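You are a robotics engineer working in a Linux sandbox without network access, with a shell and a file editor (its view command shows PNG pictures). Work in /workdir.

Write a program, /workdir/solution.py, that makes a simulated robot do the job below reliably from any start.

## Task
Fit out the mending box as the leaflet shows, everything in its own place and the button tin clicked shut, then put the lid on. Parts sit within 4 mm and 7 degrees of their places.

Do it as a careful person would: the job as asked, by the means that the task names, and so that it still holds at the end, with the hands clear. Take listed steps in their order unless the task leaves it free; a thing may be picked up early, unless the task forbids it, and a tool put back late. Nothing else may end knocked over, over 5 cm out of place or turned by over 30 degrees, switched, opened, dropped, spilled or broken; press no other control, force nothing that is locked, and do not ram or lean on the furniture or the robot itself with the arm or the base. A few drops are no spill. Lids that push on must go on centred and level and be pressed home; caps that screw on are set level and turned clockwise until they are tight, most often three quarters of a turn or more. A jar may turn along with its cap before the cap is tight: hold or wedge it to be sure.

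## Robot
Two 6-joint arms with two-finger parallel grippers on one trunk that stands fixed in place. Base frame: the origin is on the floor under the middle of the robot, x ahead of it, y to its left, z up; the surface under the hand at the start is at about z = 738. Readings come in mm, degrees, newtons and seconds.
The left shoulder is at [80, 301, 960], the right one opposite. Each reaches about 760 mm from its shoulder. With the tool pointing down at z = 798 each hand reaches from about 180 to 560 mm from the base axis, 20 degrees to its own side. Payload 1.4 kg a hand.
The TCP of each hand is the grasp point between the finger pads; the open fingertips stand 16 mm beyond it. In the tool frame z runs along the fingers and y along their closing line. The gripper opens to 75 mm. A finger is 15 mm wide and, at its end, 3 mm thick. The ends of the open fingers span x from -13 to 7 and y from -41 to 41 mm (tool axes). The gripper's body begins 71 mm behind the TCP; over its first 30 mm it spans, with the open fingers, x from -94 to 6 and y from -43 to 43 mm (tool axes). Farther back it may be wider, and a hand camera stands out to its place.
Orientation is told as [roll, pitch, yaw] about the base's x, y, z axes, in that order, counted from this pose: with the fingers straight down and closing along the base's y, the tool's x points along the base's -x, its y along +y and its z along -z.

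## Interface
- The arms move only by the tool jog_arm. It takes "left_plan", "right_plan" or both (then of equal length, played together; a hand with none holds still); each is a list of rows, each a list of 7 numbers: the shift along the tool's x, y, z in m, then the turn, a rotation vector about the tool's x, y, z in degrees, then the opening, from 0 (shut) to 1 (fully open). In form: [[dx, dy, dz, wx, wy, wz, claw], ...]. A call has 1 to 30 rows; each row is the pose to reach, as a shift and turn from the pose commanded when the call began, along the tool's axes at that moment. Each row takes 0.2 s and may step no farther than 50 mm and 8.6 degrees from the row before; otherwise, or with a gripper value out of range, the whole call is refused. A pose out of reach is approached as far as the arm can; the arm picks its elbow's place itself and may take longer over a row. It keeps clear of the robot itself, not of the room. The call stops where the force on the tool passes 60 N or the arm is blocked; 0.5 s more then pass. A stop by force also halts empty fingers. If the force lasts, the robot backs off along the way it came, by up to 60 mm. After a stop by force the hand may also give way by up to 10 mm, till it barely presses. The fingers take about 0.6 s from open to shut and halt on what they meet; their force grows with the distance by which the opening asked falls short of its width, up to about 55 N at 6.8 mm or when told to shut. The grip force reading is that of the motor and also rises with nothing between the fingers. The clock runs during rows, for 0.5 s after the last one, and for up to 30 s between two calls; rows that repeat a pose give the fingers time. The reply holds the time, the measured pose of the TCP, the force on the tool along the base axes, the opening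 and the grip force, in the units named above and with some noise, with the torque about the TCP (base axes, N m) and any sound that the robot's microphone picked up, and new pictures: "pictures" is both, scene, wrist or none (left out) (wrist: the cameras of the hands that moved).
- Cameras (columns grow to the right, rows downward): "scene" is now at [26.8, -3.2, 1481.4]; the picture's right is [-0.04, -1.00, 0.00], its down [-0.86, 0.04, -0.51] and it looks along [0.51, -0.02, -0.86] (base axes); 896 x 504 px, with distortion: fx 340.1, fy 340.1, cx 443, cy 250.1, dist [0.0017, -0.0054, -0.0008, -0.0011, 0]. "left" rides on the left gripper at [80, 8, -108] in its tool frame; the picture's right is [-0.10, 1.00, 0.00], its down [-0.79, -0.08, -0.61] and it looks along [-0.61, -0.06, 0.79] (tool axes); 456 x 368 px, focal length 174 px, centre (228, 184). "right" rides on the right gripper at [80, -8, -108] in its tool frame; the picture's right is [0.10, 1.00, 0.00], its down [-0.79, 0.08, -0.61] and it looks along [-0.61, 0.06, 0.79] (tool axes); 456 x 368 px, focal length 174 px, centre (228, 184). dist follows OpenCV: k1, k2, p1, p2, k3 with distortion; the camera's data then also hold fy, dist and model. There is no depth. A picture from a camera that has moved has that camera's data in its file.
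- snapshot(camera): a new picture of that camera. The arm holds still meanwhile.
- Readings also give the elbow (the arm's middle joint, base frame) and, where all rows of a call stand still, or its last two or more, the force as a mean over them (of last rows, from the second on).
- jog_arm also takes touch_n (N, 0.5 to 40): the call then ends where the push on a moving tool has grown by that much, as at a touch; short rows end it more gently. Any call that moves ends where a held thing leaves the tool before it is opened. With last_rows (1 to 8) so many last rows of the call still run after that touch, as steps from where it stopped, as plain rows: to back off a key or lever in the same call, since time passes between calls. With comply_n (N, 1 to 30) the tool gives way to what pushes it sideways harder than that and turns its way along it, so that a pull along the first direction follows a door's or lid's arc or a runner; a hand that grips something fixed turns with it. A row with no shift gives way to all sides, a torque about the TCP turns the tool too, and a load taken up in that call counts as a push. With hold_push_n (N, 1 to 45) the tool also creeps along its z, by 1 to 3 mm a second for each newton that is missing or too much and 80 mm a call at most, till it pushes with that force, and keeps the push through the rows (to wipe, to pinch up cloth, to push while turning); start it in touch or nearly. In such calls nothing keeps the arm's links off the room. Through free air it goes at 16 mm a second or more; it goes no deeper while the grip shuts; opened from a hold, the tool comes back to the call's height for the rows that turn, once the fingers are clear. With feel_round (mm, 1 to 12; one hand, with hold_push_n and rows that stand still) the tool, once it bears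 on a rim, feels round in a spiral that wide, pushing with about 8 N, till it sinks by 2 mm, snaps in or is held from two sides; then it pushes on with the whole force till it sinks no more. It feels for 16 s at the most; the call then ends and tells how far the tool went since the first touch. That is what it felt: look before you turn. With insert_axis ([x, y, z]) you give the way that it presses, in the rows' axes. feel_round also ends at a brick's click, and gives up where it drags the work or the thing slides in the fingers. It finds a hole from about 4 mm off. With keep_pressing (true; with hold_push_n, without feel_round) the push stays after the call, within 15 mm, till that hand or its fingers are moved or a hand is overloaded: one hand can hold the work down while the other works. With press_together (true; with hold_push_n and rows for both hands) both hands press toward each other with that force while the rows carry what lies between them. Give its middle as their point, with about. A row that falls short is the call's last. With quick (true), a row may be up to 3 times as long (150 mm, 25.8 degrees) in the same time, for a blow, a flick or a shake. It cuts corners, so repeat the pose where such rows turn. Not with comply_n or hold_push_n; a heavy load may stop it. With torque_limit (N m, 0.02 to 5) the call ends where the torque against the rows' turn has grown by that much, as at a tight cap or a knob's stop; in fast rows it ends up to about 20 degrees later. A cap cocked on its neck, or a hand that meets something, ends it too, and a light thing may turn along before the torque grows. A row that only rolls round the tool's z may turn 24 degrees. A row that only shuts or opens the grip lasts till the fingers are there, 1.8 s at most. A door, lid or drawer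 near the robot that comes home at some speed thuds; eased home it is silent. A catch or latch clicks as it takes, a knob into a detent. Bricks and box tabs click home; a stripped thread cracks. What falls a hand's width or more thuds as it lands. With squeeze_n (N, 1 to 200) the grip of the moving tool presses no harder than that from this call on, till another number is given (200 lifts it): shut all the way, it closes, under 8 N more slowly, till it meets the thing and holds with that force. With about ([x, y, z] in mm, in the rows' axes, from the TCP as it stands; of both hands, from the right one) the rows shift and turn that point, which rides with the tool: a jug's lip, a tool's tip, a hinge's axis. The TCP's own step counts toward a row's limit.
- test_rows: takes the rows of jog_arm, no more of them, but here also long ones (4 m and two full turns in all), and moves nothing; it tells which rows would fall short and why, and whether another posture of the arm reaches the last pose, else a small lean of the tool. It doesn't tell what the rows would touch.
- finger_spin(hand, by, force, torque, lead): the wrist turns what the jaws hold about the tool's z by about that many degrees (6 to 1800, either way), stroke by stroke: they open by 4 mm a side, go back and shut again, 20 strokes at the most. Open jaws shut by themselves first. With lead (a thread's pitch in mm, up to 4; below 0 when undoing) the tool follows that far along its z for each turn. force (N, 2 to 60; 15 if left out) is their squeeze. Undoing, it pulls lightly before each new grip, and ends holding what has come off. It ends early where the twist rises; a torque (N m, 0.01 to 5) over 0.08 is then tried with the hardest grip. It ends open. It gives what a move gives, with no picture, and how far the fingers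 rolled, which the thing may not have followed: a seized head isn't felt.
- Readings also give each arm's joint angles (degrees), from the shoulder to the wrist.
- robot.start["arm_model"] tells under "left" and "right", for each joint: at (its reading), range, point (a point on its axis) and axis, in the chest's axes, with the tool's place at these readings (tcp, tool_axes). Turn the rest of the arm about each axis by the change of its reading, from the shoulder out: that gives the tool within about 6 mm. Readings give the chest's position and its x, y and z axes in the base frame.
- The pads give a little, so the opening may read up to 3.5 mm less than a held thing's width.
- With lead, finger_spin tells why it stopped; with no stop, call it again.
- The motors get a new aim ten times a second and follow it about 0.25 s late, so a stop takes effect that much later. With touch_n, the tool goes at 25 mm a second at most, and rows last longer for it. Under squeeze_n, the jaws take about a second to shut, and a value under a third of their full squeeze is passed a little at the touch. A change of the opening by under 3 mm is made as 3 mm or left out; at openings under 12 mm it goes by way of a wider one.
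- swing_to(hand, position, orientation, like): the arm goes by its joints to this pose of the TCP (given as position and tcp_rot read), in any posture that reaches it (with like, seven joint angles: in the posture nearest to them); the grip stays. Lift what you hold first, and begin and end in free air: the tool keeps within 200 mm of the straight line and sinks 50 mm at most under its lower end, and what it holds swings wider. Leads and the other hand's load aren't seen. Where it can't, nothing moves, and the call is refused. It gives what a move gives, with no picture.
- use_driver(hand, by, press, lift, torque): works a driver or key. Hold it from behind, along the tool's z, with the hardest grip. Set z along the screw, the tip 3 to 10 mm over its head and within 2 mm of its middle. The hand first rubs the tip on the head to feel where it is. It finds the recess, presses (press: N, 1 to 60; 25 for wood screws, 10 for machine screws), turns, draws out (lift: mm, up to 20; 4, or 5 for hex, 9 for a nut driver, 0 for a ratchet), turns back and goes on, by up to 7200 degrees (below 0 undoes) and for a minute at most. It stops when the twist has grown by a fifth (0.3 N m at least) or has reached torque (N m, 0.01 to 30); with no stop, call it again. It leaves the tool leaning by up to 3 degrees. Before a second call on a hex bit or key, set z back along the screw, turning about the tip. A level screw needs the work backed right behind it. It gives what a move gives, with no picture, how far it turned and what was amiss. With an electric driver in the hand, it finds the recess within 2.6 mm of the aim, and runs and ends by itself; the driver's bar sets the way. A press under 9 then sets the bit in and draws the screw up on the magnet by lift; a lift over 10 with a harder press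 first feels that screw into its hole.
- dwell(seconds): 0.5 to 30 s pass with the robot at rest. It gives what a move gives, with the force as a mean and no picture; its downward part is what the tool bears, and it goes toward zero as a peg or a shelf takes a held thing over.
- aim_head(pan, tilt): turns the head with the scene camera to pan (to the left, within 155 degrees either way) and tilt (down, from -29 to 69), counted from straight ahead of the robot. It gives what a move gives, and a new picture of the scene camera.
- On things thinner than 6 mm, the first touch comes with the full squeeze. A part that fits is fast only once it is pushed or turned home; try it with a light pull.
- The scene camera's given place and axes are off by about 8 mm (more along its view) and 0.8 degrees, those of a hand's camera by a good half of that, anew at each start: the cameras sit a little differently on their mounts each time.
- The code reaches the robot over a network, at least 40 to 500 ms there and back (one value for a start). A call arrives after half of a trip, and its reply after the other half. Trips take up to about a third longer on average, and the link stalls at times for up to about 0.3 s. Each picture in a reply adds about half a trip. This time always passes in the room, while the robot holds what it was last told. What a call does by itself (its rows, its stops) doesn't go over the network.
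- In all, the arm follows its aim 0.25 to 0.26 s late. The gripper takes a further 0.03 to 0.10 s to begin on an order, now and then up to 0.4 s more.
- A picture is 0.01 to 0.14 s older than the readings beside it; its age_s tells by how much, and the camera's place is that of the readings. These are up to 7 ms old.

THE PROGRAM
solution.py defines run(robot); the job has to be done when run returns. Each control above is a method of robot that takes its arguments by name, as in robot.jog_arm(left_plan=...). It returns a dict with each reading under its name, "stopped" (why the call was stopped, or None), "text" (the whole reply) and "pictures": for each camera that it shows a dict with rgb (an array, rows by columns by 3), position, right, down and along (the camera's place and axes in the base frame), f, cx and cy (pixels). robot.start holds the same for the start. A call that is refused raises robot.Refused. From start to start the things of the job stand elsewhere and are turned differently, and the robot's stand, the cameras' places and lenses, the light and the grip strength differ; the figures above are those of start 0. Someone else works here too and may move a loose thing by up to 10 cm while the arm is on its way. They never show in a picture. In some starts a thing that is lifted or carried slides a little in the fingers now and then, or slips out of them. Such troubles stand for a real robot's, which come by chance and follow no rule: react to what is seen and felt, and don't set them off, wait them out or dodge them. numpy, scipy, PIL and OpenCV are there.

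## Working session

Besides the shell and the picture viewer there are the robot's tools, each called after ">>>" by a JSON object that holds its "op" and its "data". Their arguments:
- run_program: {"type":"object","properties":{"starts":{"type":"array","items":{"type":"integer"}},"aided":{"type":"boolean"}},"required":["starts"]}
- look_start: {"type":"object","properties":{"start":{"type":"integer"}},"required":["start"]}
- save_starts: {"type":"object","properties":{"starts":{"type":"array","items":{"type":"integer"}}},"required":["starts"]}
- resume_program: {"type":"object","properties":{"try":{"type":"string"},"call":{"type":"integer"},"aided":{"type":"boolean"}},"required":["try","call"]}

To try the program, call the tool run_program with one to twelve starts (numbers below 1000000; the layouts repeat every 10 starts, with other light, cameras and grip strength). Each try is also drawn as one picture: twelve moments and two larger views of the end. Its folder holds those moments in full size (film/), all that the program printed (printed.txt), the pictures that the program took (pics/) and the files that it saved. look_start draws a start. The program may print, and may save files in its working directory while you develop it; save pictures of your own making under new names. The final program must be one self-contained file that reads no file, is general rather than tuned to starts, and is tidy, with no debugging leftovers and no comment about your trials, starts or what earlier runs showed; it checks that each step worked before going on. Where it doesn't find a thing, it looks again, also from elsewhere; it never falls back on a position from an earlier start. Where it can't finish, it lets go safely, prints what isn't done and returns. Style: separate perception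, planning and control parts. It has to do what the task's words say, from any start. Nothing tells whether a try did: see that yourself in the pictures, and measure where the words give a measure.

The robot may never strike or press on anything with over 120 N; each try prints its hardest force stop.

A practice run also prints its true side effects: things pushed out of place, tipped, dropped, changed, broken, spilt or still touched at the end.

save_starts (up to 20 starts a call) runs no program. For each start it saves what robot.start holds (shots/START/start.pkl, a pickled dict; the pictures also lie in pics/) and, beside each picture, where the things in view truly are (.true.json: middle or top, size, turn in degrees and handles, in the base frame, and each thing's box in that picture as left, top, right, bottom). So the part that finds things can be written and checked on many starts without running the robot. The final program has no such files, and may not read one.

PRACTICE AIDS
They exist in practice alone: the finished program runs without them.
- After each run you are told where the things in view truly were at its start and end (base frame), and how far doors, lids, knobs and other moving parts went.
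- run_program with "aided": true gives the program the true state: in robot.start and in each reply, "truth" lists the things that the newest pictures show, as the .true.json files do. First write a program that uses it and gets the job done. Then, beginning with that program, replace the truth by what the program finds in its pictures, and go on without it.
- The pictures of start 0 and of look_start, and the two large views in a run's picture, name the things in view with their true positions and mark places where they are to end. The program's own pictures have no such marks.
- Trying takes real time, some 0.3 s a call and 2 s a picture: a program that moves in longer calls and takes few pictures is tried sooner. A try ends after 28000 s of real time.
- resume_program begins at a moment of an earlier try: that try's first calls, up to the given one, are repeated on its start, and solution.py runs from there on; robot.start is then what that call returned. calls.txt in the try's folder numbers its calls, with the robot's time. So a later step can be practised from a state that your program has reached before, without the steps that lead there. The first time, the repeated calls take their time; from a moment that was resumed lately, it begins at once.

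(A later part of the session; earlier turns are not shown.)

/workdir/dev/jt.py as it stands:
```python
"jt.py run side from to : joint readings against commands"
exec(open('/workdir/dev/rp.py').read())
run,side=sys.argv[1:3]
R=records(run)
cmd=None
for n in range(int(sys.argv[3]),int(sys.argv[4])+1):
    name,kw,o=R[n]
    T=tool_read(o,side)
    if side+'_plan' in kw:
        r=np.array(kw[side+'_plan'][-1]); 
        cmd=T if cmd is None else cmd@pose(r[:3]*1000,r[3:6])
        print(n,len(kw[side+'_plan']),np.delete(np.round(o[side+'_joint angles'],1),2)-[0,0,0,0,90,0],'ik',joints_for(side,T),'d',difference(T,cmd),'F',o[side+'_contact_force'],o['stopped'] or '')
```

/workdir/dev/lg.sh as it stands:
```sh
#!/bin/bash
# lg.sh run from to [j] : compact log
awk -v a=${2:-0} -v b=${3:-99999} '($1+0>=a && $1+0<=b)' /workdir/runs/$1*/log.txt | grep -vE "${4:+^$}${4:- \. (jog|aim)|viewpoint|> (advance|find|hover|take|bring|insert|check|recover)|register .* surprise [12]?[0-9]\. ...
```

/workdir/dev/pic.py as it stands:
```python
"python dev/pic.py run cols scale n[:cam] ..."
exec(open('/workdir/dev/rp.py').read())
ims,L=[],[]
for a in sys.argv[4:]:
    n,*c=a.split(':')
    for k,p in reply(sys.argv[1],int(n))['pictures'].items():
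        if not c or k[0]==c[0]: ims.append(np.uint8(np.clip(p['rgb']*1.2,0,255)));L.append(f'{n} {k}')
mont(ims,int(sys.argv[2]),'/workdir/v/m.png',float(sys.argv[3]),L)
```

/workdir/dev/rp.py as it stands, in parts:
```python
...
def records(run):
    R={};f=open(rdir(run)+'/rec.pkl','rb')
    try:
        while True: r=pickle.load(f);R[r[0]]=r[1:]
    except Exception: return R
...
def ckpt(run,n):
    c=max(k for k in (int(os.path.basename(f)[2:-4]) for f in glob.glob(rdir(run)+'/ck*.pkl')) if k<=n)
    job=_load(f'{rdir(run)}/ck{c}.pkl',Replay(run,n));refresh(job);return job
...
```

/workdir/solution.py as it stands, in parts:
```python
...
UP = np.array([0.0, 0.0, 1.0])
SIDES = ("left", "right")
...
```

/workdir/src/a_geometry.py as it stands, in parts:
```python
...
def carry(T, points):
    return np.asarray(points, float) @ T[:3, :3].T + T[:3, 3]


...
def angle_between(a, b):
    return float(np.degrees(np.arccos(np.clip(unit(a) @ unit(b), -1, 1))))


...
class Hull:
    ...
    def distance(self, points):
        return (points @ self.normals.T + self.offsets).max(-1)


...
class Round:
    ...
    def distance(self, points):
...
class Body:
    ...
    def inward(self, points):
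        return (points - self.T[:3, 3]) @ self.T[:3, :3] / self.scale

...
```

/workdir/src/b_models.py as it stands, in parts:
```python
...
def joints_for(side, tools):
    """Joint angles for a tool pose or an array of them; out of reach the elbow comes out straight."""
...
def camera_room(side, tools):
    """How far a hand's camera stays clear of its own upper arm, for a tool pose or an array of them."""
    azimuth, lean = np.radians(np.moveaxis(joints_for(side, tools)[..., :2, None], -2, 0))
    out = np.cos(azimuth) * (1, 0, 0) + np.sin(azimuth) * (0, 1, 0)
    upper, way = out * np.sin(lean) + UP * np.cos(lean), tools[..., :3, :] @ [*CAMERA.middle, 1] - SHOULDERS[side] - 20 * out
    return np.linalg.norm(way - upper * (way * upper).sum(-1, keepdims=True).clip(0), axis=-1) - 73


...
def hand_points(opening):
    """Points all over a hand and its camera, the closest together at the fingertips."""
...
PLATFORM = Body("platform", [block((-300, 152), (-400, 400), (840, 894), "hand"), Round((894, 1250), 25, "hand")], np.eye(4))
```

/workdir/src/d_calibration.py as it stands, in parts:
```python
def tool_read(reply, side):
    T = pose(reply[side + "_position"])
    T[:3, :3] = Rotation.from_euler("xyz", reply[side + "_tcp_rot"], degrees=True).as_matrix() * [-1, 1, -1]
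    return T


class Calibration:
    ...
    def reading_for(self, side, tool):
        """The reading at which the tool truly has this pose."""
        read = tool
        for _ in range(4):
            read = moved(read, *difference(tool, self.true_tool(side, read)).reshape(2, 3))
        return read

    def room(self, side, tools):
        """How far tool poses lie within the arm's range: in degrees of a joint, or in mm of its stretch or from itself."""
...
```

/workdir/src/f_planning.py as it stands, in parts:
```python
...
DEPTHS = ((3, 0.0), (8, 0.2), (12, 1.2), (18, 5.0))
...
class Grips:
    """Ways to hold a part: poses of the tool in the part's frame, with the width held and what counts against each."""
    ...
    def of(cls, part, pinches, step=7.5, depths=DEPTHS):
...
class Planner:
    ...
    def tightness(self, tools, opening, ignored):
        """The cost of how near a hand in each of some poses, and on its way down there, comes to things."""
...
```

```bash
cd /workdir && sed -n 1,160p src/e_world.py
```

```text
USUAL_TABLE = 740.0
TINY, LONG, LARGE = 20, 80, 150
DOUBTFUL, SURE = 0.09, 0.25
ASKEW = 4.5
FAR = 680

# How far a pose may be off, as three shifts and three turns; between the fingers they are along the tool's axes.
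LOOSE, SHIFTED, SEATED = (4, 4, 5, 10, 10, 10), (3, 3, 3, 0.3, 0.3, 1), (1.5, 1.5, 2.5, 3, 3, 3)
HELD, SLIPPED, SWIVELLED = (1.5, 1, 1.5, 0.15, 0.15, 0.15), (3, 1, 3, 1, 7, 1), (2, 2, 2, 6, 6, 6)


def resting(thing):
    slide = max(2 * thing.grain, 3.5)
    return slide, slide, 0.9, 0.3, 0.3, min(np.degrees(1.5 * slide / thing.reach), 12)


def nearer_side(thing):
    return min(SIDES, key=lambda side: length(thing.centre - SHOULDERS[side]))


def far_out(part):
    """Whether a small part lies where an arm barely reaches it."""
    return part.reach < LONG and length((part.centre - SHOULDERS[nearer_side(part)])[:2]) > FAR


def claim(body):
    """How strongly the pictures speak for a match, against one of another thing in its place."""
    return body.certainty * body.reach


def twins(a, b):
    """Whether two different things look the same."""
    return a.name != b.name and a.paint == b.paint and a.reach == b.reach


def best(bodies):
    return max(filter(None, bodies), key=lambda body: body.merit, default=None)


def best_supported(bodies):
    return max(bodies, key=lambda body: body.support)


def disc(radius):
    shifts = grid((radius, 1), (radius, 1), (0, 1))
    return shifts[np.linalg.norm(shifts, axis=1) <= radius]


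class World:
    """What is known about the things on the table, and how pictures add to it."""

    def __init__(self, start):
        self.start_afresh(start)

    def start_afresh(self, start):
        self.calibration = Calibration(start)
        self.box = Thing("box", box_solids())
        self.table, self.top = USUAL_TABLE, (np.abs(MAP[..., :2] - (480, 50)) < (330, 680)).all(-1)
        self.balance = dict.fromkeys(("scene", *SIDES), 1)
        self.trays, self.furniture, self.steps, self.parts = [], [], [], []

    def fixed(self):
        return [thing for thing in (self.box, PLATFORM, *self.trays, *self.furniture) if thing.T is not None]

    def fittings(self):
        """The pegs and stands on the notions tray."""
        return [Thing(tray.name, tray.solids[5:], tray.scale).at(tray.T) for tray in self.trays if tray.solids[5:]]

    def known(self, but=None):
        return [part for part in self.parts if part.T is not None and (but is None or part.name != but.name)]

    def large(self):
        return [self.box] + self.trays + [part for part in self.known() if part.reach > LARGE]

    def over_box(self, body):
        return body.T is not None and (np.abs(self.box.inward(body.centre)[:2]) < self.box.corners.max(0)[:2]).all()

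    def glazed(self):
        """Whether the lid is over the box; its glass dims and mirrors what is under it."""
        return self.over_box(self.parts[-1])

    def neighbours(self, thing):
        return [part for part in self.known(thing) if part.reach <= LARGE]

    def rivals(self, body):
        """The loose parts that are thought to be in the very room that a body takes up."""
        return [part for part in self.neighbours(body) if not part.seated and max(
            (clearance(a.samples(), [b], 5) < 1.5).mean() for a, b in ((body, part), (part, body))) > 0.3]

    def unsure(self):
        return [part for part in self.parts if part.certainty <= SURE and not part.seated]

    def perches(self, thing):
        """The loose parts that are wide and low enough for a small thing to rest on them."""
        return [part for part in self.neighbours(thing) if thing.reach < LONG and not part.seated and part.certainty > SURE
                and (np.ptp(part.outward(part.corners), axis=0) * (1, 1, -1) > (40, 40, -25)).all()]

    def perch_under(self, point, thing):
        return next((perch for perch in self.perches(thing) if length((point - perch.centre)[:2]) < 0.9 * perch.reach), None)

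    def ground(self, point, thing):
        """The height of what a thing would rest on at a point."""
        if perch := self.perch_under(point, thing):
            return perch.top
        for holder in self.trays + [self.box] * bool(self.parts):
            if (np.abs(holder.inward(point)[:2]) < holder.bounds[0, 1, :2]).all():
                return self.table + holder.bounds[0, 1, 2] * holder.scale
        return self.table

    def seat(self, part):
        return self.box.T @ part.seat

    def at_seat(self, part):
        """Whether a part's pose is that of its seat, as nearly as it can be seen; under its lid the box may have slid unseen."""
        home = part.at(part.likest(self.seat(part), part.T))
        strays = part.outward(part.corners) - home.outward(part.corners)
        if part.reach > LARGE:
            return np.abs(strays).max() < 20 and -5 < strays[:, 2].min() and strays[:, 2].max() < 4
        return (length((part.centre - home.centre) / (3.5, 3.5, 5)) < 1 and part.gap(part.T, home.T)[1] < max(6, 150 / part.reach)
                and np.linalg.norm(strays, axis=1).max() < 8)

    def intruder(self, part):
        """A loose part that lies in the seat of this one, or in the way down to it."""
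        way = np.vstack([part.at(raised(self.seat(part), height)).samples() for height in (0, part.mouth)])
        return next((body for body in self.known(part) if not body.seated and body.certainty > SURE
                     and clearance(way, [body], 5).min() < 2), None)

    def lookouts(self):
        """Places over which to look for something that is missing, the likeliest first."""
        holders = self.trays[:1] + [self.box]
        places = [holder.outward(np.multiply(holder.bounds[0, 1], corner)) for holder in holders
                  for corner in ((0.5, 0.5, 0), (-0.5, -0.5, 0), (0.6, -0.6, 0), (-0.6, 0.6, 0))]
        spread = MAP[::55, ::55][(self.top & (REACHES.min(0) < 700) & ~footprints(self.furniture + holders))[::55, ::55]]
        return places + sorted(spread, key=lambda place: length(place - holders[0].centre))

    # ---- views

    def view(self, reply, camera):
        view = View(reply["pictures"][camera], camera, reply)
        view.rgb = view.rgb * self.balance[camera]
        return self.place_camera(view)

    def place_camera(self, view):
        """Gives the view the camera pose and the hands that the readings imply."""
        view.T, view.spotter, view.hands = self.calibration.camera_pose(view), None, []
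        for side in SIDES:
            tool = self.calibration.true_tool(side, tool_read(view.reply, side))
            view.hands.append(hand_body(round(view.reply[side + "_grip_width"])).at(tool))
            view.hands += limb_bodies(side, tool) if side != view.camera else []
        return view

    def balance_colours(self, views):
        """Takes the colour cast of one camera from how it sees the lining of the empty box."""
        floor = self.box.outward(grid((120, 8), (70, 8), (0, 1)) + UP * FLOOR)
        seen = np.vstack([view.sample(view.project(floor)[None])[0][view.sees(floor, [self.box] + view.hands, 0.1)]
                          for view in views]) + 1
        cast = np.median(seen / seen.mean(1, keepdims=True), 0) * np.mean(PAINT["lining"]) / PAINT["lining"]
        self.balance[views[0].camera] = gains = np.float32(cast ** -0.7)
```

```bash
cd /workdir && X="path|search_for|register|seen_through|viewpoint" W=170 dev/lg.sh 047_start44 640 845 | cut -c1-170 | grep -v "review [^g]" | head -90
```

```text
660 scrutinise gold thimble None
683 scrutinise gold thimble None
683 MISHAP find it was not found
683 ATTEMPT gold thimble 1.0 real 2292 cpu 368
692 scrutinise gold thimble [184.7 342.2 764.1] tilt 94 cert 0.32 terr [-4.3 -0.8 0.1]
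692 pick gold thimble cost 26.6 left [188 332 778] tilt 38 width 22 stations 71 [6.4s]
694 MISHAP hover the arm met something on its way
694 ATTEMPT gold thimble 2.0 real 2336 cpu 379
701 scrutinise gold thimble [184.2 342.8 763.4] tilt 94 cert 0.42 terr [-4.8 -0.2 -0.6]
701 pick gold thimble cost 30.5 left [186 336 773] tilt 38 width 22 stations 71 [7.1s]
703 MISHAP hover the arm met something on its way
703 ATTEMPT gold thimble 3.0 real 2375 cpu 390
711 scrutinise gold thimble [184.6 343.6 763.3] tilt 94 cert 0.33 terr [-4.4 0.6 -0.7]
739 scrutinise gold thimble None
745 pick gold thimble cost 20.4 left [193 345 773] tilt 34 width 19 stations 1
747 review gold thimble True [184.8 343.2 763.5] tilt 94 cert 0.40 terr [-4.2 0.2 -0.5]
747 pick gold thimble cost 29.0 left [187 336 773] tilt 38 width 22 stations 71 [7.0s]
749 MISHAP hover the arm met something on its way
749 ATTEMPT gold thimble 4.0 real 2506 cpu 414
755 scrutinise gold thimble [185.4 340.6 764.1] tilt 94 cert 0.30 terr [-3.6 -2.4 0.1]
790 scrutinise gold thimble [364.9 -21.2 762.8] tilt 94 cert 0.26 terr [175.9 -364.2 -1.2]
790 pick gold thimble cost 17.7 right [360 -23 774] tilt 19 width 19 stations 71 [8.4s]
793 review gold thimble True [364.5 -20.6 762.3] tilt 94 cert 0.13 terr [175.5 -363.6 -1.7]
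801 lower 0.1
802 review gold thimble False None
803 lower -1.0
805 strain 11.6 z 827.4 grip [0 9.8 6.3] []
805 snagged SNAGGED
808 strain 6.8 z 827.5 grip [0 9.8 6.3] []
808 snagged SNAGGED
811 strain 5.3 z 828.1 grip [0 9.8 6.3] []
813  dwe 0 {'seconds': 1.5} [340.9, 289.1, 979.6] F [-1.0, 0.2, -0.5] w 74.9 
813 MISHAP take it slipped out of the fingers
813 ATTEMPT gold thimble 5.0 real 2680 cpu 444
830 scrutinise gold thimble [185.1 342.5 763.2] tilt 94 cert 0.44 terr [-3.9 -0.5 -0.8]
830 pick gold thimble cost 29.7 left [187 337 774] tilt 30 width 22 stations 71 [7.1s]
832 MISHAP hover the arm met something on its way
832 ATTEMPT gold thimble 6.0 real 2742 cpu 459
841 scrutinise gold thimble [185.4 341.2 763.2] tilt 94 cert 0.39 terr [-3.6 -1.8 -0.8]
841 pick gold thimble cost 29.2 left [188 330 777] tilt 38 width 22 stations 71 [7.2s]
842 MISHAP hover the arm met something on its way
842 ATTEMPT pin cushion 0 real 2783 cpu 471
842 END ['gold thimble', 'button tin', 'pin cushion', 'tin lid', 'darning mushroom', 'tape measure', 'box lid'] real 2783 cpu 471
```

```bash
cd /workdir && grep -E "^ *(693|694|702|703|748|749|832|842) " runs/047_start44/log.txt | grep " \. " | cut -c1-420; python dev/jt.py 047_start44 left 692 695 | cut -c1-170;python dev/jt.py 047_start44 left 745 750 | cut -c1-170; grep -n "gold thimble" runs/047_start44/log.txt | grep -v check_seat | head -20 | cut -c1-170; for r in runs/03[012]_start?4; do echo $r; grep "pick gold" $r/log.txt | cut -c1-150; done
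```

```text
 693  1779s     . jog l 24  [203.6, 326.9, 865.3] F [-0.6, 0.0, 0.3] w 38.0 
 694  1783s     . jog l 18  [193.6, 327.4, 828.5] F [-0.7, 0.1, 0.2] w 38.0 left hand out of reach, approached as far as the arm can: row 18 (row 18: the arm would meet the robot's body; short by 16.0 mm and 0.0 degrees)
 702  1816s     . jog l 24  [226.6, 333.6, 865.0] F [0.0, 1.9, 0.5] w 33.9 
 703  1820s     . jog l 16  [193.7, 329.4, 826.2] F [0.4, 0.6, 0.8] w 33.9 left hand out of reach, approached as far as the arm can: row 16 (row 16: the arm would meet the robot's body; short by 20.0 mm and 0.0 degrees)
 748  1962s     . jog l 24  [197.0, 331.0, 846.1] F [1.5, -0.6, 0.1] w 27.3 
 749  1963s     . jog l 2  [188.9, 331.2, 830.8] F [-0.2, 0.3, 1.3] w 27.3 left hand out of reach, approached as far as the arm can: row 2 (row 2: the arm would meet the robot's body; short by 21.0 mm and 0.0 degrees)
 832  2228s     . jog l 16  [194.6, 332.8, 826.1] F [-0.1, 0.0, -0.3] w 33.8 left hand out of reach, approached as far as the arm can: row 16 (row 16: the arm would meet the robot's body; short by 17.0 mm and 0.0 degrees)
 842  2272s     . jog l 19  [209.9, 327.4, 841.7] F [-0.5, -0.1, 1.2] w 34.2 left hand out of reach, approached as far as the arm can: row 18 (row 18: the arm would meet the robot's body; short by 15.0 mm and 0.0 degrees)
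692 1 [ -6.7  -0.7 130.9  71.6  21.7 107.7] ik [   6.7   -0.7  130.9   71.6  -21.7 -107.7] d [0. 0. 0. 0. 0. 0.] F [0.8, 0.3, -0.2] 
693 24 [ 11.3  10.8 131.8  60.8  23.7  17.6] ik [-11.4  10.7 131.8  60.8 -23.7 -17.7] d [-0.8 -1.6 -0.2 -0.2  0.   0.4] F [-0.6, 0.0, 0.3] 
694 18 [ 29.6  15.  144.4  47.4  22.6 -39.7] ik [-29.5  15.  144.4  47.4 -22.5  39.7] d [12.6  0.7 10.4  0.1  0.1  0.4] F [-0.7, 0.1, 0.2] 
695 12 [-18.9 -13.4 142.5  46.3 -12.7 -57.7] ik [ 19.  -13.4 142.5  46.4  12.7  57.8] d [10.6 -0.8  9.9  0.1  0.5  0.1] F [0.5, 0.1, -0.1] 
745 1 [ 34.2  18.7 108.1  29.9   1.6  30.3] ik [-34.1  18.7 108.1  29.8  -1.6 -30.3] d [0. 0. 0. 0. 0. 0.] F [0.6, -0.1, 1.0] 
746 21 [-17.   27.8 128.1  54.6   2.2  -2.3] ik [ 17.   27.9 128.   54.6  -2.2   2.2] d [-0.  -1.1 -1.9  0.2 -0.2  0. ] F [0.3, -0.6, 0.8] 
747 1 [-17.   27.8 128.1  54.6   2.2  -2.3] ik [ 17.   27.9 128.1  54.6  -2.2   2.3] d [-0.1 -1.1 -1.8  0.2 -0.2  0. ] F [-0.2, 0.8, 0.9] 
748 24 [ 29.4   9.7 144.5  51.2  23.8 -42.4] ik [-29.5   9.8 144.5  51.2 -23.9  42.4] d [-1.  -1.3 -1.  -0.1 -0.3  0.3] F [1.5, -0.6, 0.1] 
749 2 [ 30.7  12.  147.3  46.4  23.5 -41.3] ik [-30.9  12.  147.3  46.3 -23.5  41.3] d [10.2 -0.4 17.4  0.  -0.7 -0. ] F [-0.2, 0.3, 1.3] 
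750 7 [  7.8   7.8 130.7  51.4  19.8 -39.7] ik [ -7.8   7.8 130.8  51.4 -19.8  39.7] d [ 8.9 -0.3 18.9  0.2 -0.2 -0.3] F [-0.3, 0.2, -0.3] 
738: 386  1032s     review gold thimble True [186.1 342.3 762.9] tilt 94 cert 0.30 terr [-2.9 -0.7 -1.1] [0.4s]
1140: 600  1488s  ATTEMPT gold thimble 0 real 2085 cpu 337
1153: 607  1507s     scrutinise gold thimble None [2.6s]
1218: 638  1600s     scrutinise gold thimble None [3.7s]
1267: 660  1666s     scrutinise gold thimble None [3.7s]
1312: 683  1735s     scrutinise gold thimble None [3.8s]
1315: 683  1735s  ATTEMPT gold thimble 1.0 real 2292 cpu 368
1335: 692  1763s     scrutinise gold thimble [184.7 342.2 764.1] tilt 94 cert 0.32 terr [-4.3 -0.8  0.1] [3.0s]
1337: 692  1763s     pick gold thimble cost 26.6 left [188. 332. 778.] tilt 38 width 22.89593730872261 stations 71 [6.4s]
1342: 694  1783s  ATTEMPT gold thimble 2.0 real 2336 cpu 379
1357: 701  1801s     scrutinise gold thimble [184.2 342.8 763.4] tilt 94 cert 0.42 terr [-4.8 -0.2 -0.6] [2.4s]
1359: 701  1801s     pick gold thimble cost 30.5 left [186. 336. 773.] tilt 38 width 22.89593730872261 stations 71 [7.1s]
1364: 703  1820s  ATTEMPT gold thimble 3.0 real 2375 cpu 390
1380: 711  1843s     scrutinise gold thimble [184.6 343.6 763.3] tilt 94 cert 0.33 terr [-4.4  0.6 -0.7] [2.9s]
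1434: 739  1921s     scrutinise gold thimble None [3.5s]
1451: 745  1941s     pick gold thimble cost 20.4 left [193. 345. 773.] tilt 34 width 19.253401827789467 stations 1 [0.5s]
1455: 747  1948s     review gold thimble True [184.8 343.2 763.5] tilt 94 cert 0.40 terr [-4.2  0.2 -0.5] [0.7s]
1456: 747  1948s     pick gold thimble cost 29.0 left [187. 336. 773.] tilt 38 width 22.89593730872261 stations 71 [7.0s]
1461: 749  1963s  ATTEMPT gold thimble 4.0 real 2506 cpu 414
1476: 755  1977s     scrutinise gold thimble [185.4 340.6 764.1] tilt 94 cert 0.30 terr [-3.6 -2.4  0.1] [2.8s]
runs/030_start14
 576  1366s     pick gold thimble cost 19.8 left [269. 443. 773.] tilt 3 width 19.34864609641379 stations 71 [3.7s]
 605  1442s     pick gold thimble cost 27.7 left [188. 338. 775.] tilt 38 width 23.009200763302886 stations 71 [3.6s]
runs/031_start14
 514  1241s     pick gold thimble cost 19.2 left [194. 348. 774.] tilt 34 width 19.352782716630966 stations 1 [0.3s]
runs/032_start34
```

```bash
cd /workdir && grep -h -c "meet the robot" runs/0[234]*/log.txt | paste -sd' '; cat > /tmp/b1.py <<'E'
exec(open('/workdir/dev/rp.py').read())
def info(side,T,w):
    P=hand_points(round(w));d=PLATFORM.distance(carry(T,P),200);k=d.argmin()
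    return f'{T[:3,3]} plat {d[k]:.1f} at {P[k]} {carry(T,P[k])} cam {camera_room(side,T):.1f} q {joints_for(side,T)}'
import subprocess
for run in sys.argv[1:]:
    R=records(run);rows=[]
    for n in sorted(R):
        name,kw,o=R[n]
        for s in SIDES:
            if s+'_plan' in kw:
                T=tool_read(o,s);w=o[s+'_grip_width']
                if 'meet the robot' in o['text']: print('STOP',run,n,info(s,T,w))
                else: rows.append((PLATFORM.distance(carry(T,hand_points(round(w))),200).min(),n,s,T,w))
    for r in sorted(rows,key=lambda r:r[0])[:3]:
        if r[0]<16: print('ok  ',run,r[1],info(*r[2:]))
E
python /tmp/b1.py 047_start44 030_start14 031_start14 $(grep -l "meet the robot" runs/0[234]*/log.txt | cut -d/ -f2 | grep -v 047_start44) | cut -c1-210
```

```text
0 0 0 0 0 0 0 0 0 0 0 0 0 0 0 0 0 0 0 0 0 0 0 0 0 0 0 0 0 0 6 0 0 0 0 0 0 0 0 0 0 0 0 0 0 0 0 0 0 0 0 0 0 0 0 0 1 0 0 35 0 0 0 0 0 0 0 0 0 0 0 0 0 0 0 0 0 0 0 0 5 0 0 0 0
STOP 047_start44 694 [193.6 327.4 828.5] plat 7.8 at [  6. -45. -62.] [159.8 286.6 884.1] cam 48.7 q [-29.5  15.  144.4  47.4 -22.5  39.7]
STOP 047_start44 703 [193.7 329.4 826.2] plat 6.2 at [  6. -44. -62.] [158.2 290.7 881.5] cam 50.1 q [-30.8  14.2 146.4  45.3 -23.7  41.6]
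STOP 047_start44 749 [188.9 331.2 830.8] plat 1.4 at [  6. -44. -62.] [153.4 292.5 886.1] cam 46.4 q [-30.9  12.  147.3  46.3 -23.5  41.3]
STOP 047_start44 832 [194.6 332.8 826.1] plat 5.6 at [  6. -44. -62.] [157.6 301.2 884.8] cam 57.8 q [-26.2   6.1 149.6  42.9 -20.4  48.5]
STOP 047_start44 842 [209.9 327.4 841.7] plat 21.9 at [  6. -44. -62.] [173.9 289.7 897.3] cam 63.0 q [-29.2  12.3 142.5  49.8 -24.5  44.4]
ok   047_start44 748 [197.  331.  846.1] plat 9.9 at [  6. -44. -62.] [161.9 292.1 901.6] cam 52.8 q [-29.5   9.8 144.5  51.2 -23.9  42.4]
STOP 030_start14 478 [204.4 331.6 865.4] plat 18.3 at [  6.5  53.1 -33. ] [170.3 361.1 909.1] cam -2.6 q [  1.4 -14.6 144.3  49.7 -17.4 -31. ]
STOP 030_start14 533 [213.7 352.1 879.6] plat 25.2 at [  6.5  58.5 -46. ] [177.2 404.8 918. ] cam -12.6 q [ 26.7 -10.2 137.6  52.4   7.1  -2.4]
STOP 030_start14 534 [213.7 352.2 879.6] plat 25.2 at [  6.5  58.5 -46. ] [177.2 404.9 918. ] cam -12.6 q [ 26.7 -10.2 137.6  52.5   7.1  -2.3]
STOP 030_start14 606 [222.8 314.5 865. ] plat 44.8 at [ 55. -20. -95.] [166.1 253.  938.8] cam -9.0 q [-16.3  -3.  139.1  50.4 -25.9 -19.4]
STOP 030_start14 607 [223.  315.6 866.1] plat 46.3 at [ 55. -20. -95.] [166.4 254.5 940.3] cam -9.4 q [-16.   -3.1 138.9  50.6 -25.8 -18.7]
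STOP 030_start14 613 [227.1 327.6 865.6] plat 59.9 at [  6.   63.5 -62. ] [211.9 394.5 922.2] cam -13.2 q [ 12.  -10.4 140.5  46.6   4.7   7.6]
ok   031_start14 524 [187.9 353.3 764.7] plat 10.7 at [  96.   20. -106.] [154.5 364.7 904.7] cam 39.8 q [ 20.   36.9 128.5  45.2  -1.4   2.9]
ok   031_start14 525 [187.9 353.4 764.7] plat 10.7 at [  96.   20. -106.] [154.5 364.8 904.7] cam 39.9 q [ 20.1  36.9 128.5  45.2  -1.4   2.9]
ok   031_start14 526 [187.9 352.8 765.1] plat 11.1 at [  96.   20. -106.] [154.5 364.2 905.1] cam 39.5 q [ 19.9  36.8 128.5  45.2  -1.3   2.8]
STOP 030_start14 478 [204.4 331.6 865.4] plat 18.3 at [  6.5  53.1 -33. ] [170.3 361.1 909.1] cam -2.6 q [  1.4 -14.6 144.3  49.7 -17.4 -31. ]
STOP 030_start14 533 [213.7 352.1 879.6] plat 25.2 at [  6.5  58.5 -46. ] [177.2 404.8 918. ] cam -12.6 q [ 26.7 -10.2 137.6  52.4   7.1  -2.4]
STOP 030_start14 534 [213.7 352.2 879.6] plat 25.2 at [  6.5  58.5 -46. ] [177.2 404.9 918. ] cam -12.6 q [ 26.7 -10.2 137.6  52.5   7.1  -2.3]
STOP 030_start14 606 [222.8 314.5 865. ] plat 44.8 at [ 55. -20. -95.] [166.1 253.  938.8] cam -9.0 q [-16.3  -3.  139.1  50.4 -25.9 -19.4]
STOP 030_start14 607 [223.  315.6 866.1] plat 46.3 at [ 55. -20. -95.] [166.4 254.5 940.3] cam -9.4 q [-16.   -3.1 138.9  50.6 -25.8 -18.7]
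STOP 030_start14 613 [227.1 327.6 865.6] plat 59.9 at [  6.   63.5 -62. ] [211.9 394.5 922.2] cam -13.2 q [ 12.  -10.4 140.5  46.6   4.7   7.6]
STOP 032_start38 657 [291.6 108.8 816.1] plat 10.6 at [ -94.  -44. -100.] [162.6  52.9 847.8] cam 181.3 q [-63.9  29.9 121.3  39.3 -32.1  71.7]
ok   032_start38 702 [290.  108.  809.7] plat 8.1 at [ -94.  -44. -100.] [160.1  53.8 840.6] cam 181.3 q [-64.4  30.7 122.2  37.2 -32.4  71.9]
ok   032_start38 701 [290.  108.  809.6] plat 8.2 at [ -94.  -44. -100.] [160.2  53.6 840.5] cam 181.2 q [-64.4  30.7 122.1  37.3 -32.4  71.8]
ok   032_start38 703 [289.3 108.5 795.6] plat 13.6 at [ -94.  -44. -100.] [159.   55.3 826.4] cam 183.2 q [-64.6  33.2 122.8  34.4 -32.6  72.3]
STOP 034_start35 845 [ 309.4 -226.1  864. ] plat -4.4 at [  96.   20. -130.] [ 147.6 -209.1  871.2] cam 172.8 q [-74.2  72.3  23.9  65.2 -48.2 -67.7]
STOP 034_start35 846 [ 303.1 -225.9  879.5] plat -10.8 at [  96.   20. -130.] [ 141.2 -210.6  871.1] cam 157.9 q [-76.3  73.8  19.7  68.8 -54.6 -68.9]
STOP 034_start35 847 [ 303.1 -225.9  879.6] plat -10.8 at [  96.   20. -130.] [ 141.2 -210.7  871.2] cam 159.6 q [-76.3  73.6  20.1  68.6 -54.6 -69. ]
STOP 034_start35 848 [ 303.1 -225.9  879.6] plat -10.8 at [  96.   20. -130.] [ 141.2 -210.7  871.2] cam 159.6 q [-76.3  73.6  20.1  68.6 -54.6 -69. ]
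STOP 034_start35 849 [ 303.1 -225.9  879.6] plat -10.8 at [  96.   20. -130.] [ 141.2 -210.7  871.2] cam 159.6 q [-76.3  73.6  20.1  68.6 -54.6 -69. ]
STOP 034_start35 850 [ 303.1 -225.9  879.6] plat -10.8 at [  96.   20. -130.] [ 141.2 -210.7  871.2] cam 159.6 q [-76.3  73.6  20.1  68.6 -54.6 -69. ]
STOP 034_start35 851 [ 303.1 -225.9  879.6] plat -10.8 at [  96.   20. -130.] [ 141.2 -210.7  871.2] cam 159.6 q [-76.3  73.6  20.1  68.6 -54.6 -69. ]
STOP 034_start35 852 [ 303.1 -225.9  879.6] plat -10.8 at [  96.   20. -130.] [ 141.2 -210.7  871.2] cam 159.6 q [-76.3  73.6  20.1  68.6 -54.6 -69. ]
STOP 034_start35 853 [ 303.1 -225.9  879.6] plat -10.8 at [  96.   20. -130.] [ 141.2 -210.7  871.2] cam 159.6 q [-76.3  73.6  20.1  68.6 -54.6 -69. ]
STOP 034_start35 854 [ 303.1 -225.9  879.6] plat -10.8 at [  96.   20. -130.] [ 141.2 -210.7  871.2] cam 159.6 q [-76.3  73.6  20.1  68.6 -54.6 -69. ]
STOP 034_start35 855 [ 303.  -226.   879.7] plat -10.9 at [  96.   20. -130.] [ 141.1 -210.7  871.1] cam 155.5 q [-76.4  74.1  19.1  69.2 -54.7 -68.9]
STOP 034_start35 856 [ 303.  -226.   879.7] plat -10.9 at [  96.   20. -130.] [ 141.1 -211.   871.1] cam 146.5 q [-76.4  75.2  16.8  70.5 -54.7 -69.1]
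STOP 034_start35 857 [ 303.  -226.   879.7] plat -10.9 at [  96.   20. -130.] [ 141.1 -211.   871.1] cam 146.5 q [-76.4  75.2  16.8  70.5 -54.7 -69.1]
STOP 034_start35 858 [ 303.  -226.   879.7] plat -10.9 at [  96.   20. -130.] [ 141.1 -211.   871.1] cam 146.5 q [-76.4  75.2  16.8  70.5 -54.7 -69.1]
STOP 034_start35 859 [ 303.  -226.   879.7] plat -10.9 at [  96.   20. -130.] [ 141.1 -211.   871.1] cam 146.5 q [-76.4  75.2  16.8  70.5 -54.7 -69.1]
STOP 034_start35 860 [ 303.  -226.   879.7] plat -10.9 at [  96.   20. -130.] [ 141.1 -211.   871.1] cam 146.5 q [-76.4  75.2  16.8  70.5 -54.7 -69.1]
STOP 034_start35 861 [ 303.  -226.   879.7] plat -10.9 at [  96.   20. -130.] [ 141.1 -211.   871.1] cam 146.5 q [-76.4  75.2  16.8  70.5 -54.7 -69.1]
STOP 034_start35 862 [ 303.  -226.   879.7] plat -10.9 at [  96.   20. -130.] [ 141.1 -211.   871.1] cam 146.5 q [-76.4  75.2  16.8  70.5 -54.7 -69.1]
STOP 034_start35 863 [ 303.  -226.   879.7] plat -10.9 at [  96.   20. -130.] [ 141.1 -211.   871.1] cam 146.5 q [-76.4  75.2  16.8  70.5 -54.7 -69.1]
STOP 034_start35 864 [ 303.  -226.   879.7] plat -10.9 at [  96.   20. -130.] [ 141.1 -211.   871.1] cam 146.5 q [-76.4  75.2  16.8  70.5 -54.7 -69.1]
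STOP 034_start35 865 [ 303.  -226.   879.7] plat -10.9 at [  96.   20. -130.] [ 141.1 -211.   871.1] cam 146.5 q [-76.4  75.2  16.8  70.5 -54.7 -69.1]
STOP 034_start35 866 [ 303.  -226.   879.7] plat -10.9 at [  96.   20. -130.] [ 141.1 -211.   871.1] cam 146.5 q [-76.4  75.2  16.8  70.5 -54.7 -69.1]
STOP 034_start35 867 [ 303.  -226.   879.7] plat -10.9 at [  96.   20. -130.] [ 141.1 -211.   871.1] cam 146.5 q [-76.4  75.2  16.8  70.5 -54.7 -69.1]
STOP 034_start35 868 [ 303.  -226.   879.7] plat -10.9 at [  96.   20. -130.] [ 141.1 -211.   871.1] cam 146.5 q [-76.4  75.2  16.8  70.5 -54.7 -69.1]
STOP 034_start35 869 [ 303.  -226.   879.7] plat -10.9 at [  96.   20. -130.] [ 141.1 -211.   871.1] cam 146.5 q [-76.4  75.2  16.8  70.5 -54.7 -69.1]
STOP 034_start35 870 [ 303.  -226.   879.7] plat -10.9 at [  96.   20. -130.] [ 141.1 -211.   871.1] cam 146.5 q [-76.4  75.2  16.8  70.5 -54.7 -69.1]
STOP 034_start35 871 [ 303.  -226.   879.7] plat -10.9 at [  96.   20. -130.] [ 141.1 -211.   871.1] cam 146.5 q [-76.4  75.2  16.8  70.5 -54.7 -69.1]
STOP 034_start35 872 [ 303.  -226.   879.7] plat -10.9 at [  96.   20. -130.] [ 141.1 -211.   871.1] cam 146.5 q [-76.4  75.2  16.8  70.5 -54.7 -69.1]
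STOP 034_start35 873 [ 303.  -226.   879.7] plat -10.9 at [  96.   20. -130.] [ 141.1 -211.   871.1] cam 146.5 q [-76.4  75.2  16.8  70.5 -54.7 -69.1]
STOP 034_start35 874 [ 303.  -226.   879.7] plat -10.9 at [  96.   20. -130.] [ 141.1 -211.   871.1] cam 146.5 q [-76.4  75.2  16.8  70.5 -54.7 -69.1]
STOP 034_start35 875 [ 303.  -226.   879.7] plat -10.9 at [  96.   20. -130.] [ 141.1 -211.   871.1] cam 146.5 q [-76.4  75.2  16.8  70.5 -54.7 -69.1]
STOP 034_start35 876 [ 303.  -226.   879.7] plat -10.9 at [  96.   20. -130.] [ 141.1 -211.   871.1] cam 146.5 q [-76.4  75.2  16.8  70.5 -54.7 -69.1]
STOP 034_start35 877 [ 303.  -226.   879.7] plat -10.9 at [  96.   20. -130.] [ 141.1 -211.   871.1] cam 146.5 q [-76.4  75.2  16.8  70.5 -54.7 -69.1]
STOP 034_start35 878 [ 303.  -226.   879.7] plat -10.9 at [  96.   20. -130.] [ 141.1 -211.   871.1] cam 146.5 q [-76.4  75.2  16.8  70.5 -54.7 -69.1]
STOP 034_start35 879 [ 302.9 -226.   879.5] plat -11.0 at [  96.   20. -130.] [ 141.  -210.7  870.9] cam 156.5 q [-76.4  74.   19.3  69.  -54.7 -68.9]
```

```bash
cd /workdir && cat > /tmp/b2.py <<'E'
exec(open('/workdir/dev/rp.py').read())
job=ckpt('047_start44',694);w,pl=job.world,job.planner
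p=[q for q in w.parts if q.name=='gold thimble'][0];print(p.centre,p.T[:3,2],w.trays[0].inward(p.centre),w.trays[0].T[:3,:3])
G=Grips.of(p,p.pinches,2.5,DEPTHS)
tools=((p.T@p.symmetries)[None]@G.poses[:,None]);out=[]
for i,j in np.argwhere((tools[...,2,2]<-.17)&(np.abs(tools[...,2,1])<np.abs(tools[...,2,1]).min(1,keepdims=True)+.3)):
    T=tools[i,j];room=w.calibration.room('left',T[None])[0]
    if room<.3: continue
    P=carry(w.calibration.reading_for('left',T),hand_points(round(G.widths[i]+6)))
    d=min(PLATFORM.distance(P+UP*h,100).min() for h in range(0,100,10))
    if d<6: continue
    c=pl.tightness(T[None],round(G.widths[i]+5.5),(p,))[0]
    if np.isfinite(c): out.append((c+G.flaws[i],c,d,room,G.widths[i],angle_between(T[:3,2],-UP),np.degrees(T[2,1]),T[:3,3],joints_for('left',T)))
for lim in (6,10,14):
  print(lim,sum(o[2]>=lim for o in out))
  for o in sorted([o for o in out if o[2]>=lim],key=lambda o:o[0])[:6]: print(np.array(o[:7]),o[7],o[8])
print(w.calibration.reading_for('left',T)[:3,3]-T[:3,3])
E
python /tmp/b2.py; python dev/pic.py 047_start44 3 1 688:l 690:l 747:l; grep -n "def room" -A12 src/d_calibration.py
```

```text
[184.7 342.2 764.1] [ 1.   0.2 -0.1] [-132.3 -117.7   16. ] [[ 1.  -0.2  0. ]
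 [ 0.2  1.   0. ]
 [ 0.   0.   1. ]]
6 46
[20.2  4.5 10.3 24.3 27.7 20.7 18.3] [187.8 342.6 775.8] [ 21.1  20.1 141.5  37.6  -8.  -42.5]
[20.3  4.6 11.7 25.9 27.7 21.9 18.3] [188.  343.1 775.7] [ 22.5  22.  139.9  39.   -6.8 -41.4]
[20.8  5.1  7.1 22.7 27.7 19.8 18.3] [187.6 342.1 775.8] [ 19.6  18.2 143.1  36.2  -9.3 -43.6]
[20.8  5.1 11.3 27.5 27.7 23.3 18.3] [188.2 343.5 775.6] [ 23.8  23.9 138.3  40.4  -5.7 -40.4]
[22.5  6.8 10.9 29.2 27.7 24.8 18.3] [188.4 344.  775.4] [ 25.1  25.9 136.6  41.9  -4.6 -39.4]
[23.9  8.2  8.7 27.1 27.7 21.8 13.3] [187.6 344.5 775.5] [ 27.7  23.7 138.9  39.2  -1.7 -34.3]
10 28
[20.2  4.5 10.3 24.3 27.7 20.7 18.3] [187.8 342.6 775.8] [ 21.1  20.1 141.5  37.6  -8.  -42.5]
[20.3  4.6 11.7 25.9 27.7 21.9 18.3] [188.  343.1 775.7] [ 22.5  22.  139.9  39.   -6.8 -41.4]
[20.8  5.1 11.3 27.5 27.7 23.3 18.3] [188.2 343.5 775.6] [ 23.8  23.9 138.3  40.4  -5.7 -40.4]
[22.5  6.8 10.9 29.2 27.7 24.8 18.3] [188.4 344.  775.4] [ 25.1  25.9 136.6  41.9  -4.6 -39.4]
[25.9 10.2 10.5 30.8 27.7 26.5 18.3] [188.6 344.4 775.3] [ 26.3  28.  135.   43.4  -3.5 -38.5]
[33.7 18.  10.4 28.9 27.7 23.8 13.3] [187.8 345.  775.4] [ 28.8  25.9 137.1  40.8  -0.7 -33.4]
14 7
[47.4 46.7 17.3 29.4 19.3 39.6  7.5] [191.9 343.  770.1] [ 13.2  44.1 121.2  54.   -5.4  -5.2]
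[47.9 46.7 16.3 31.  19.3 41.5 -0. ] [191.5 343.8 773.1] [ 16.3  45.6 119.3  56.6  -1.3   1.5]
[50.6 49.9 14.3 29.7 19.3 39.  -0. ] [191.7 343.8 770.1] [ 16.3  43.8 121.2  53.9  -1.3   1.6]
[53.8 52.6 16.9 27.4 19.3 39.6  7.5] [191.4 342.4 773.4] [ 13.1  43.4 121.4  54.5  -5.4  -5.3]
[56.1 55.4 16.7 32.8 19.3 41.5 -0. ] [191.9 343.9 769.9] [ 16.3  46.2 119.   56.2  -1.3   1.5]
[58.2 57.  14.4 23.7 19.3 37.2  7.5] [191.  342.3 773.7] [ 12.9  40.9 123.7  52.3  -5.5  -5.2]
[-1.7  7.9 -5. ]
74:    def room(self, side, tools):
75-        """How far tool poses lie within the arm's range: in degrees of a joint, or in mm of its stretch or from itself."""
76-        tools = inverse(self.base_error(side)) @ tools
77-        from_itself = camera_room(side, tools) - 6
78-        tools[..., :3, 3] -= self.stray.get(side, 0)
79-        joints = joints_for(side, tools) - self[side, "joints"]
80-        rooms = np.minimum(joints - JOINT_LIMITS[0], JOINT_LIMITS[1] - joints)
81-        rooms[..., 2] = np.minimum(rooms[..., 2], 515.6 - 516.2 * np.cos(np.radians(joints[..., 2] - 13.8) / 2))
82-        return np.minimum(rooms.min(-1), from_itself)
83-
84-    def camera_pose(self, view):
85-        if view.camera == "scene":
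86-            return view.told @ pose(*self["scene"].reshape(2, 3))
```

View /workdir/v/m.png

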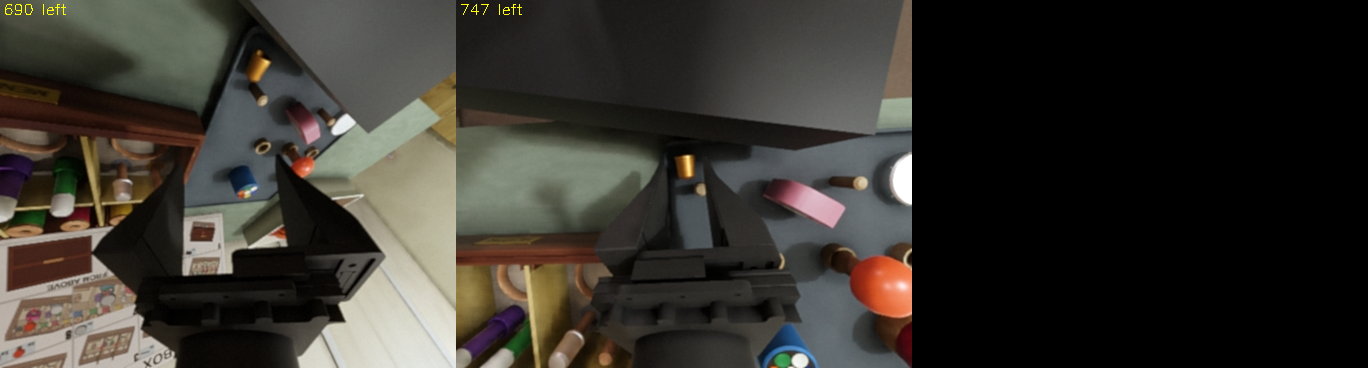

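```bash
cd /workdir && grep -E "pick .* thimble .*width 2[4-8]" runs/*/log.txt | cut -c1-160; sed -n 1,73p src/d_calibration.py
```

```text
runs/031_start33/log.txt: 722  1653s     pick silver thimble cost 89.2 right [ 703. -297.  760.] tilt 43 width 26.807871287522197 stations 71 [5.4s]
runs/047_start37/log.txt: 784  1954s     pick silver thimble cost 55.6 left [517. 419. 775.] tilt 19 width 25.253842893584828 stations 71 [5.1s]
runs/047_start37/log.txt: 786  1964s     pick silver thimble cost 65.1 left [517. 413. 772.] tilt 2 width 25.253842893584828 stations 71 [5.4s]


def tool_read(reply, side):
    T = pose(reply[side + "_position"])
    T[:3, :3] = Rotation.from_euler("xyz", reply[side + "_tcp_rot"], degrees=True).as_matrix() * [-1, 1, -1]
    return T


class Calibration:
    """A Kalman filter for the errors of arms and cameras, with the box as its measuring mark."""

    ARM_SPREADS = {
        "base": (2.5, 2.5, 3.0, 0.3, 0.3, 0.01),
        "joints": (0.6, 0.4, 0.4, 2.2, 1.8, 2.2),
        "sag": (0.3, 0.15, 0.08),
        "play": (0.08, 0.05, 0.04, 0.06, 0.04, 0.08),
        "tool": (0.8, 0.5, 1.3, 0.3, 0.3, 0.3),
    }
    USUAL_SAG = np.array([0.4, 0.1, 0.22])
    LAG = np.array([0.10, 0.06, 0.02, 0.03, 0.03, 0.05])
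    TRUE_POSTURE = np.array([0.0, 35.0, 70.0, 75.0, 0.0, 0.0])

    def __init__(self, start):
        spreads = {"box": (200, 200, 15, 30), "scale": (0.05,), "scene": (5, 5, 9, 0.6, 0.6, 0.6)}
        spreads.update({(side, key): spread for side in SIDES for key, spread in self.ARM_SPREADS.items()})
        ends = np.cumsum([len(spread) for spread in spreads.values()])
        self.slots = {key: np.arange(end - len(spreads[key]), end) for key, end in zip(spreads, ends)}
        self.state, self.covariance = np.zeros(ends[-1]), np.diag(np.concatenate(list(spreads.values())) ** 2)
        self.state[self.slots["scale"]] = 1.0
        self.joints = {side: joints_for(side, tool_read(start, side)) for side in SIDES}
        self.sense, self.stray = {side: np.zeros(6) for side in SIDES}, {}
        self.mounts = {side: inverse(tool_read(start, side)) @ View(start["pictures"][side]).told for side in SIDES}

    def __getitem__(self, key):
        return self.state[self.slots[key]]

    @property
    def box_pose(self):
        return pose(self["box"][:3], UP * self["box"][3])

    @property
    def scale(self):
        return self["scale"][0]

    def joint_errors(self, side, joints):
        """By how much the joints truly stand beyond their readings."""
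        levers = np.subtract(*(np.sin(np.radians(np.cumsum(q[1:4]))) for q in (joints, self.TRUE_POSTURE)))
        loads = np.cumsum((levers * [0.55, 0.35, 0.1])[::-1])[::-1] / [1.0, 0.45, 0.1]
        sag = np.r_[0, (self.USUAL_SAG + self[side, "sag"]) * loads, 0, 0]
        return self[side, "joints"] + self[side, "play"] + sag - self.LAG * self.sense[side]

    def base_error(self, side):
        """The arm's misplacement as a whole; straight ahead the joints' errors hardly shift the TCP."""
        read, true = (joint_frames(side, self.TRUE_POSTURE + error)[-1][:3, 3] for error in (0, self[side, "joints"]))
        return moved(np.eye(4), self[side, "base"][:3] + read - true, self[side, "base"][3:], read)

    def stretch(self, side, joints=None):
        """How nearly straight an arm is, from 0 to 1; the more it is, the farther it strays from its reading."""
        return np.interp((self.joints[side] if joints is None else joints)[2], (23, 48), (1, 0))

    def true_tool(self, side, read):
        joints = joints_for(side, read)
        bent = joint_frames(side, joints + self.joint_errors(side, joints))[-1] @ inverse(joint_frames(side, joints)[-1])
        stray = self.stray.get(side, 0 * UP) * self.stretch(side, joints)
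        return moved(self.base_error(side) @ bent @ read @ pose(*self[side, "tool"].reshape(2, 3)), stray)

    def reading_for(self, side, tool):
        """The reading at which the tool truly has this pose."""
        read = tool
        for _ in range(4):
            read = moved(read, *difference(tool, self.true_tool(side, read)).reshape(2, 3))
        return read
```

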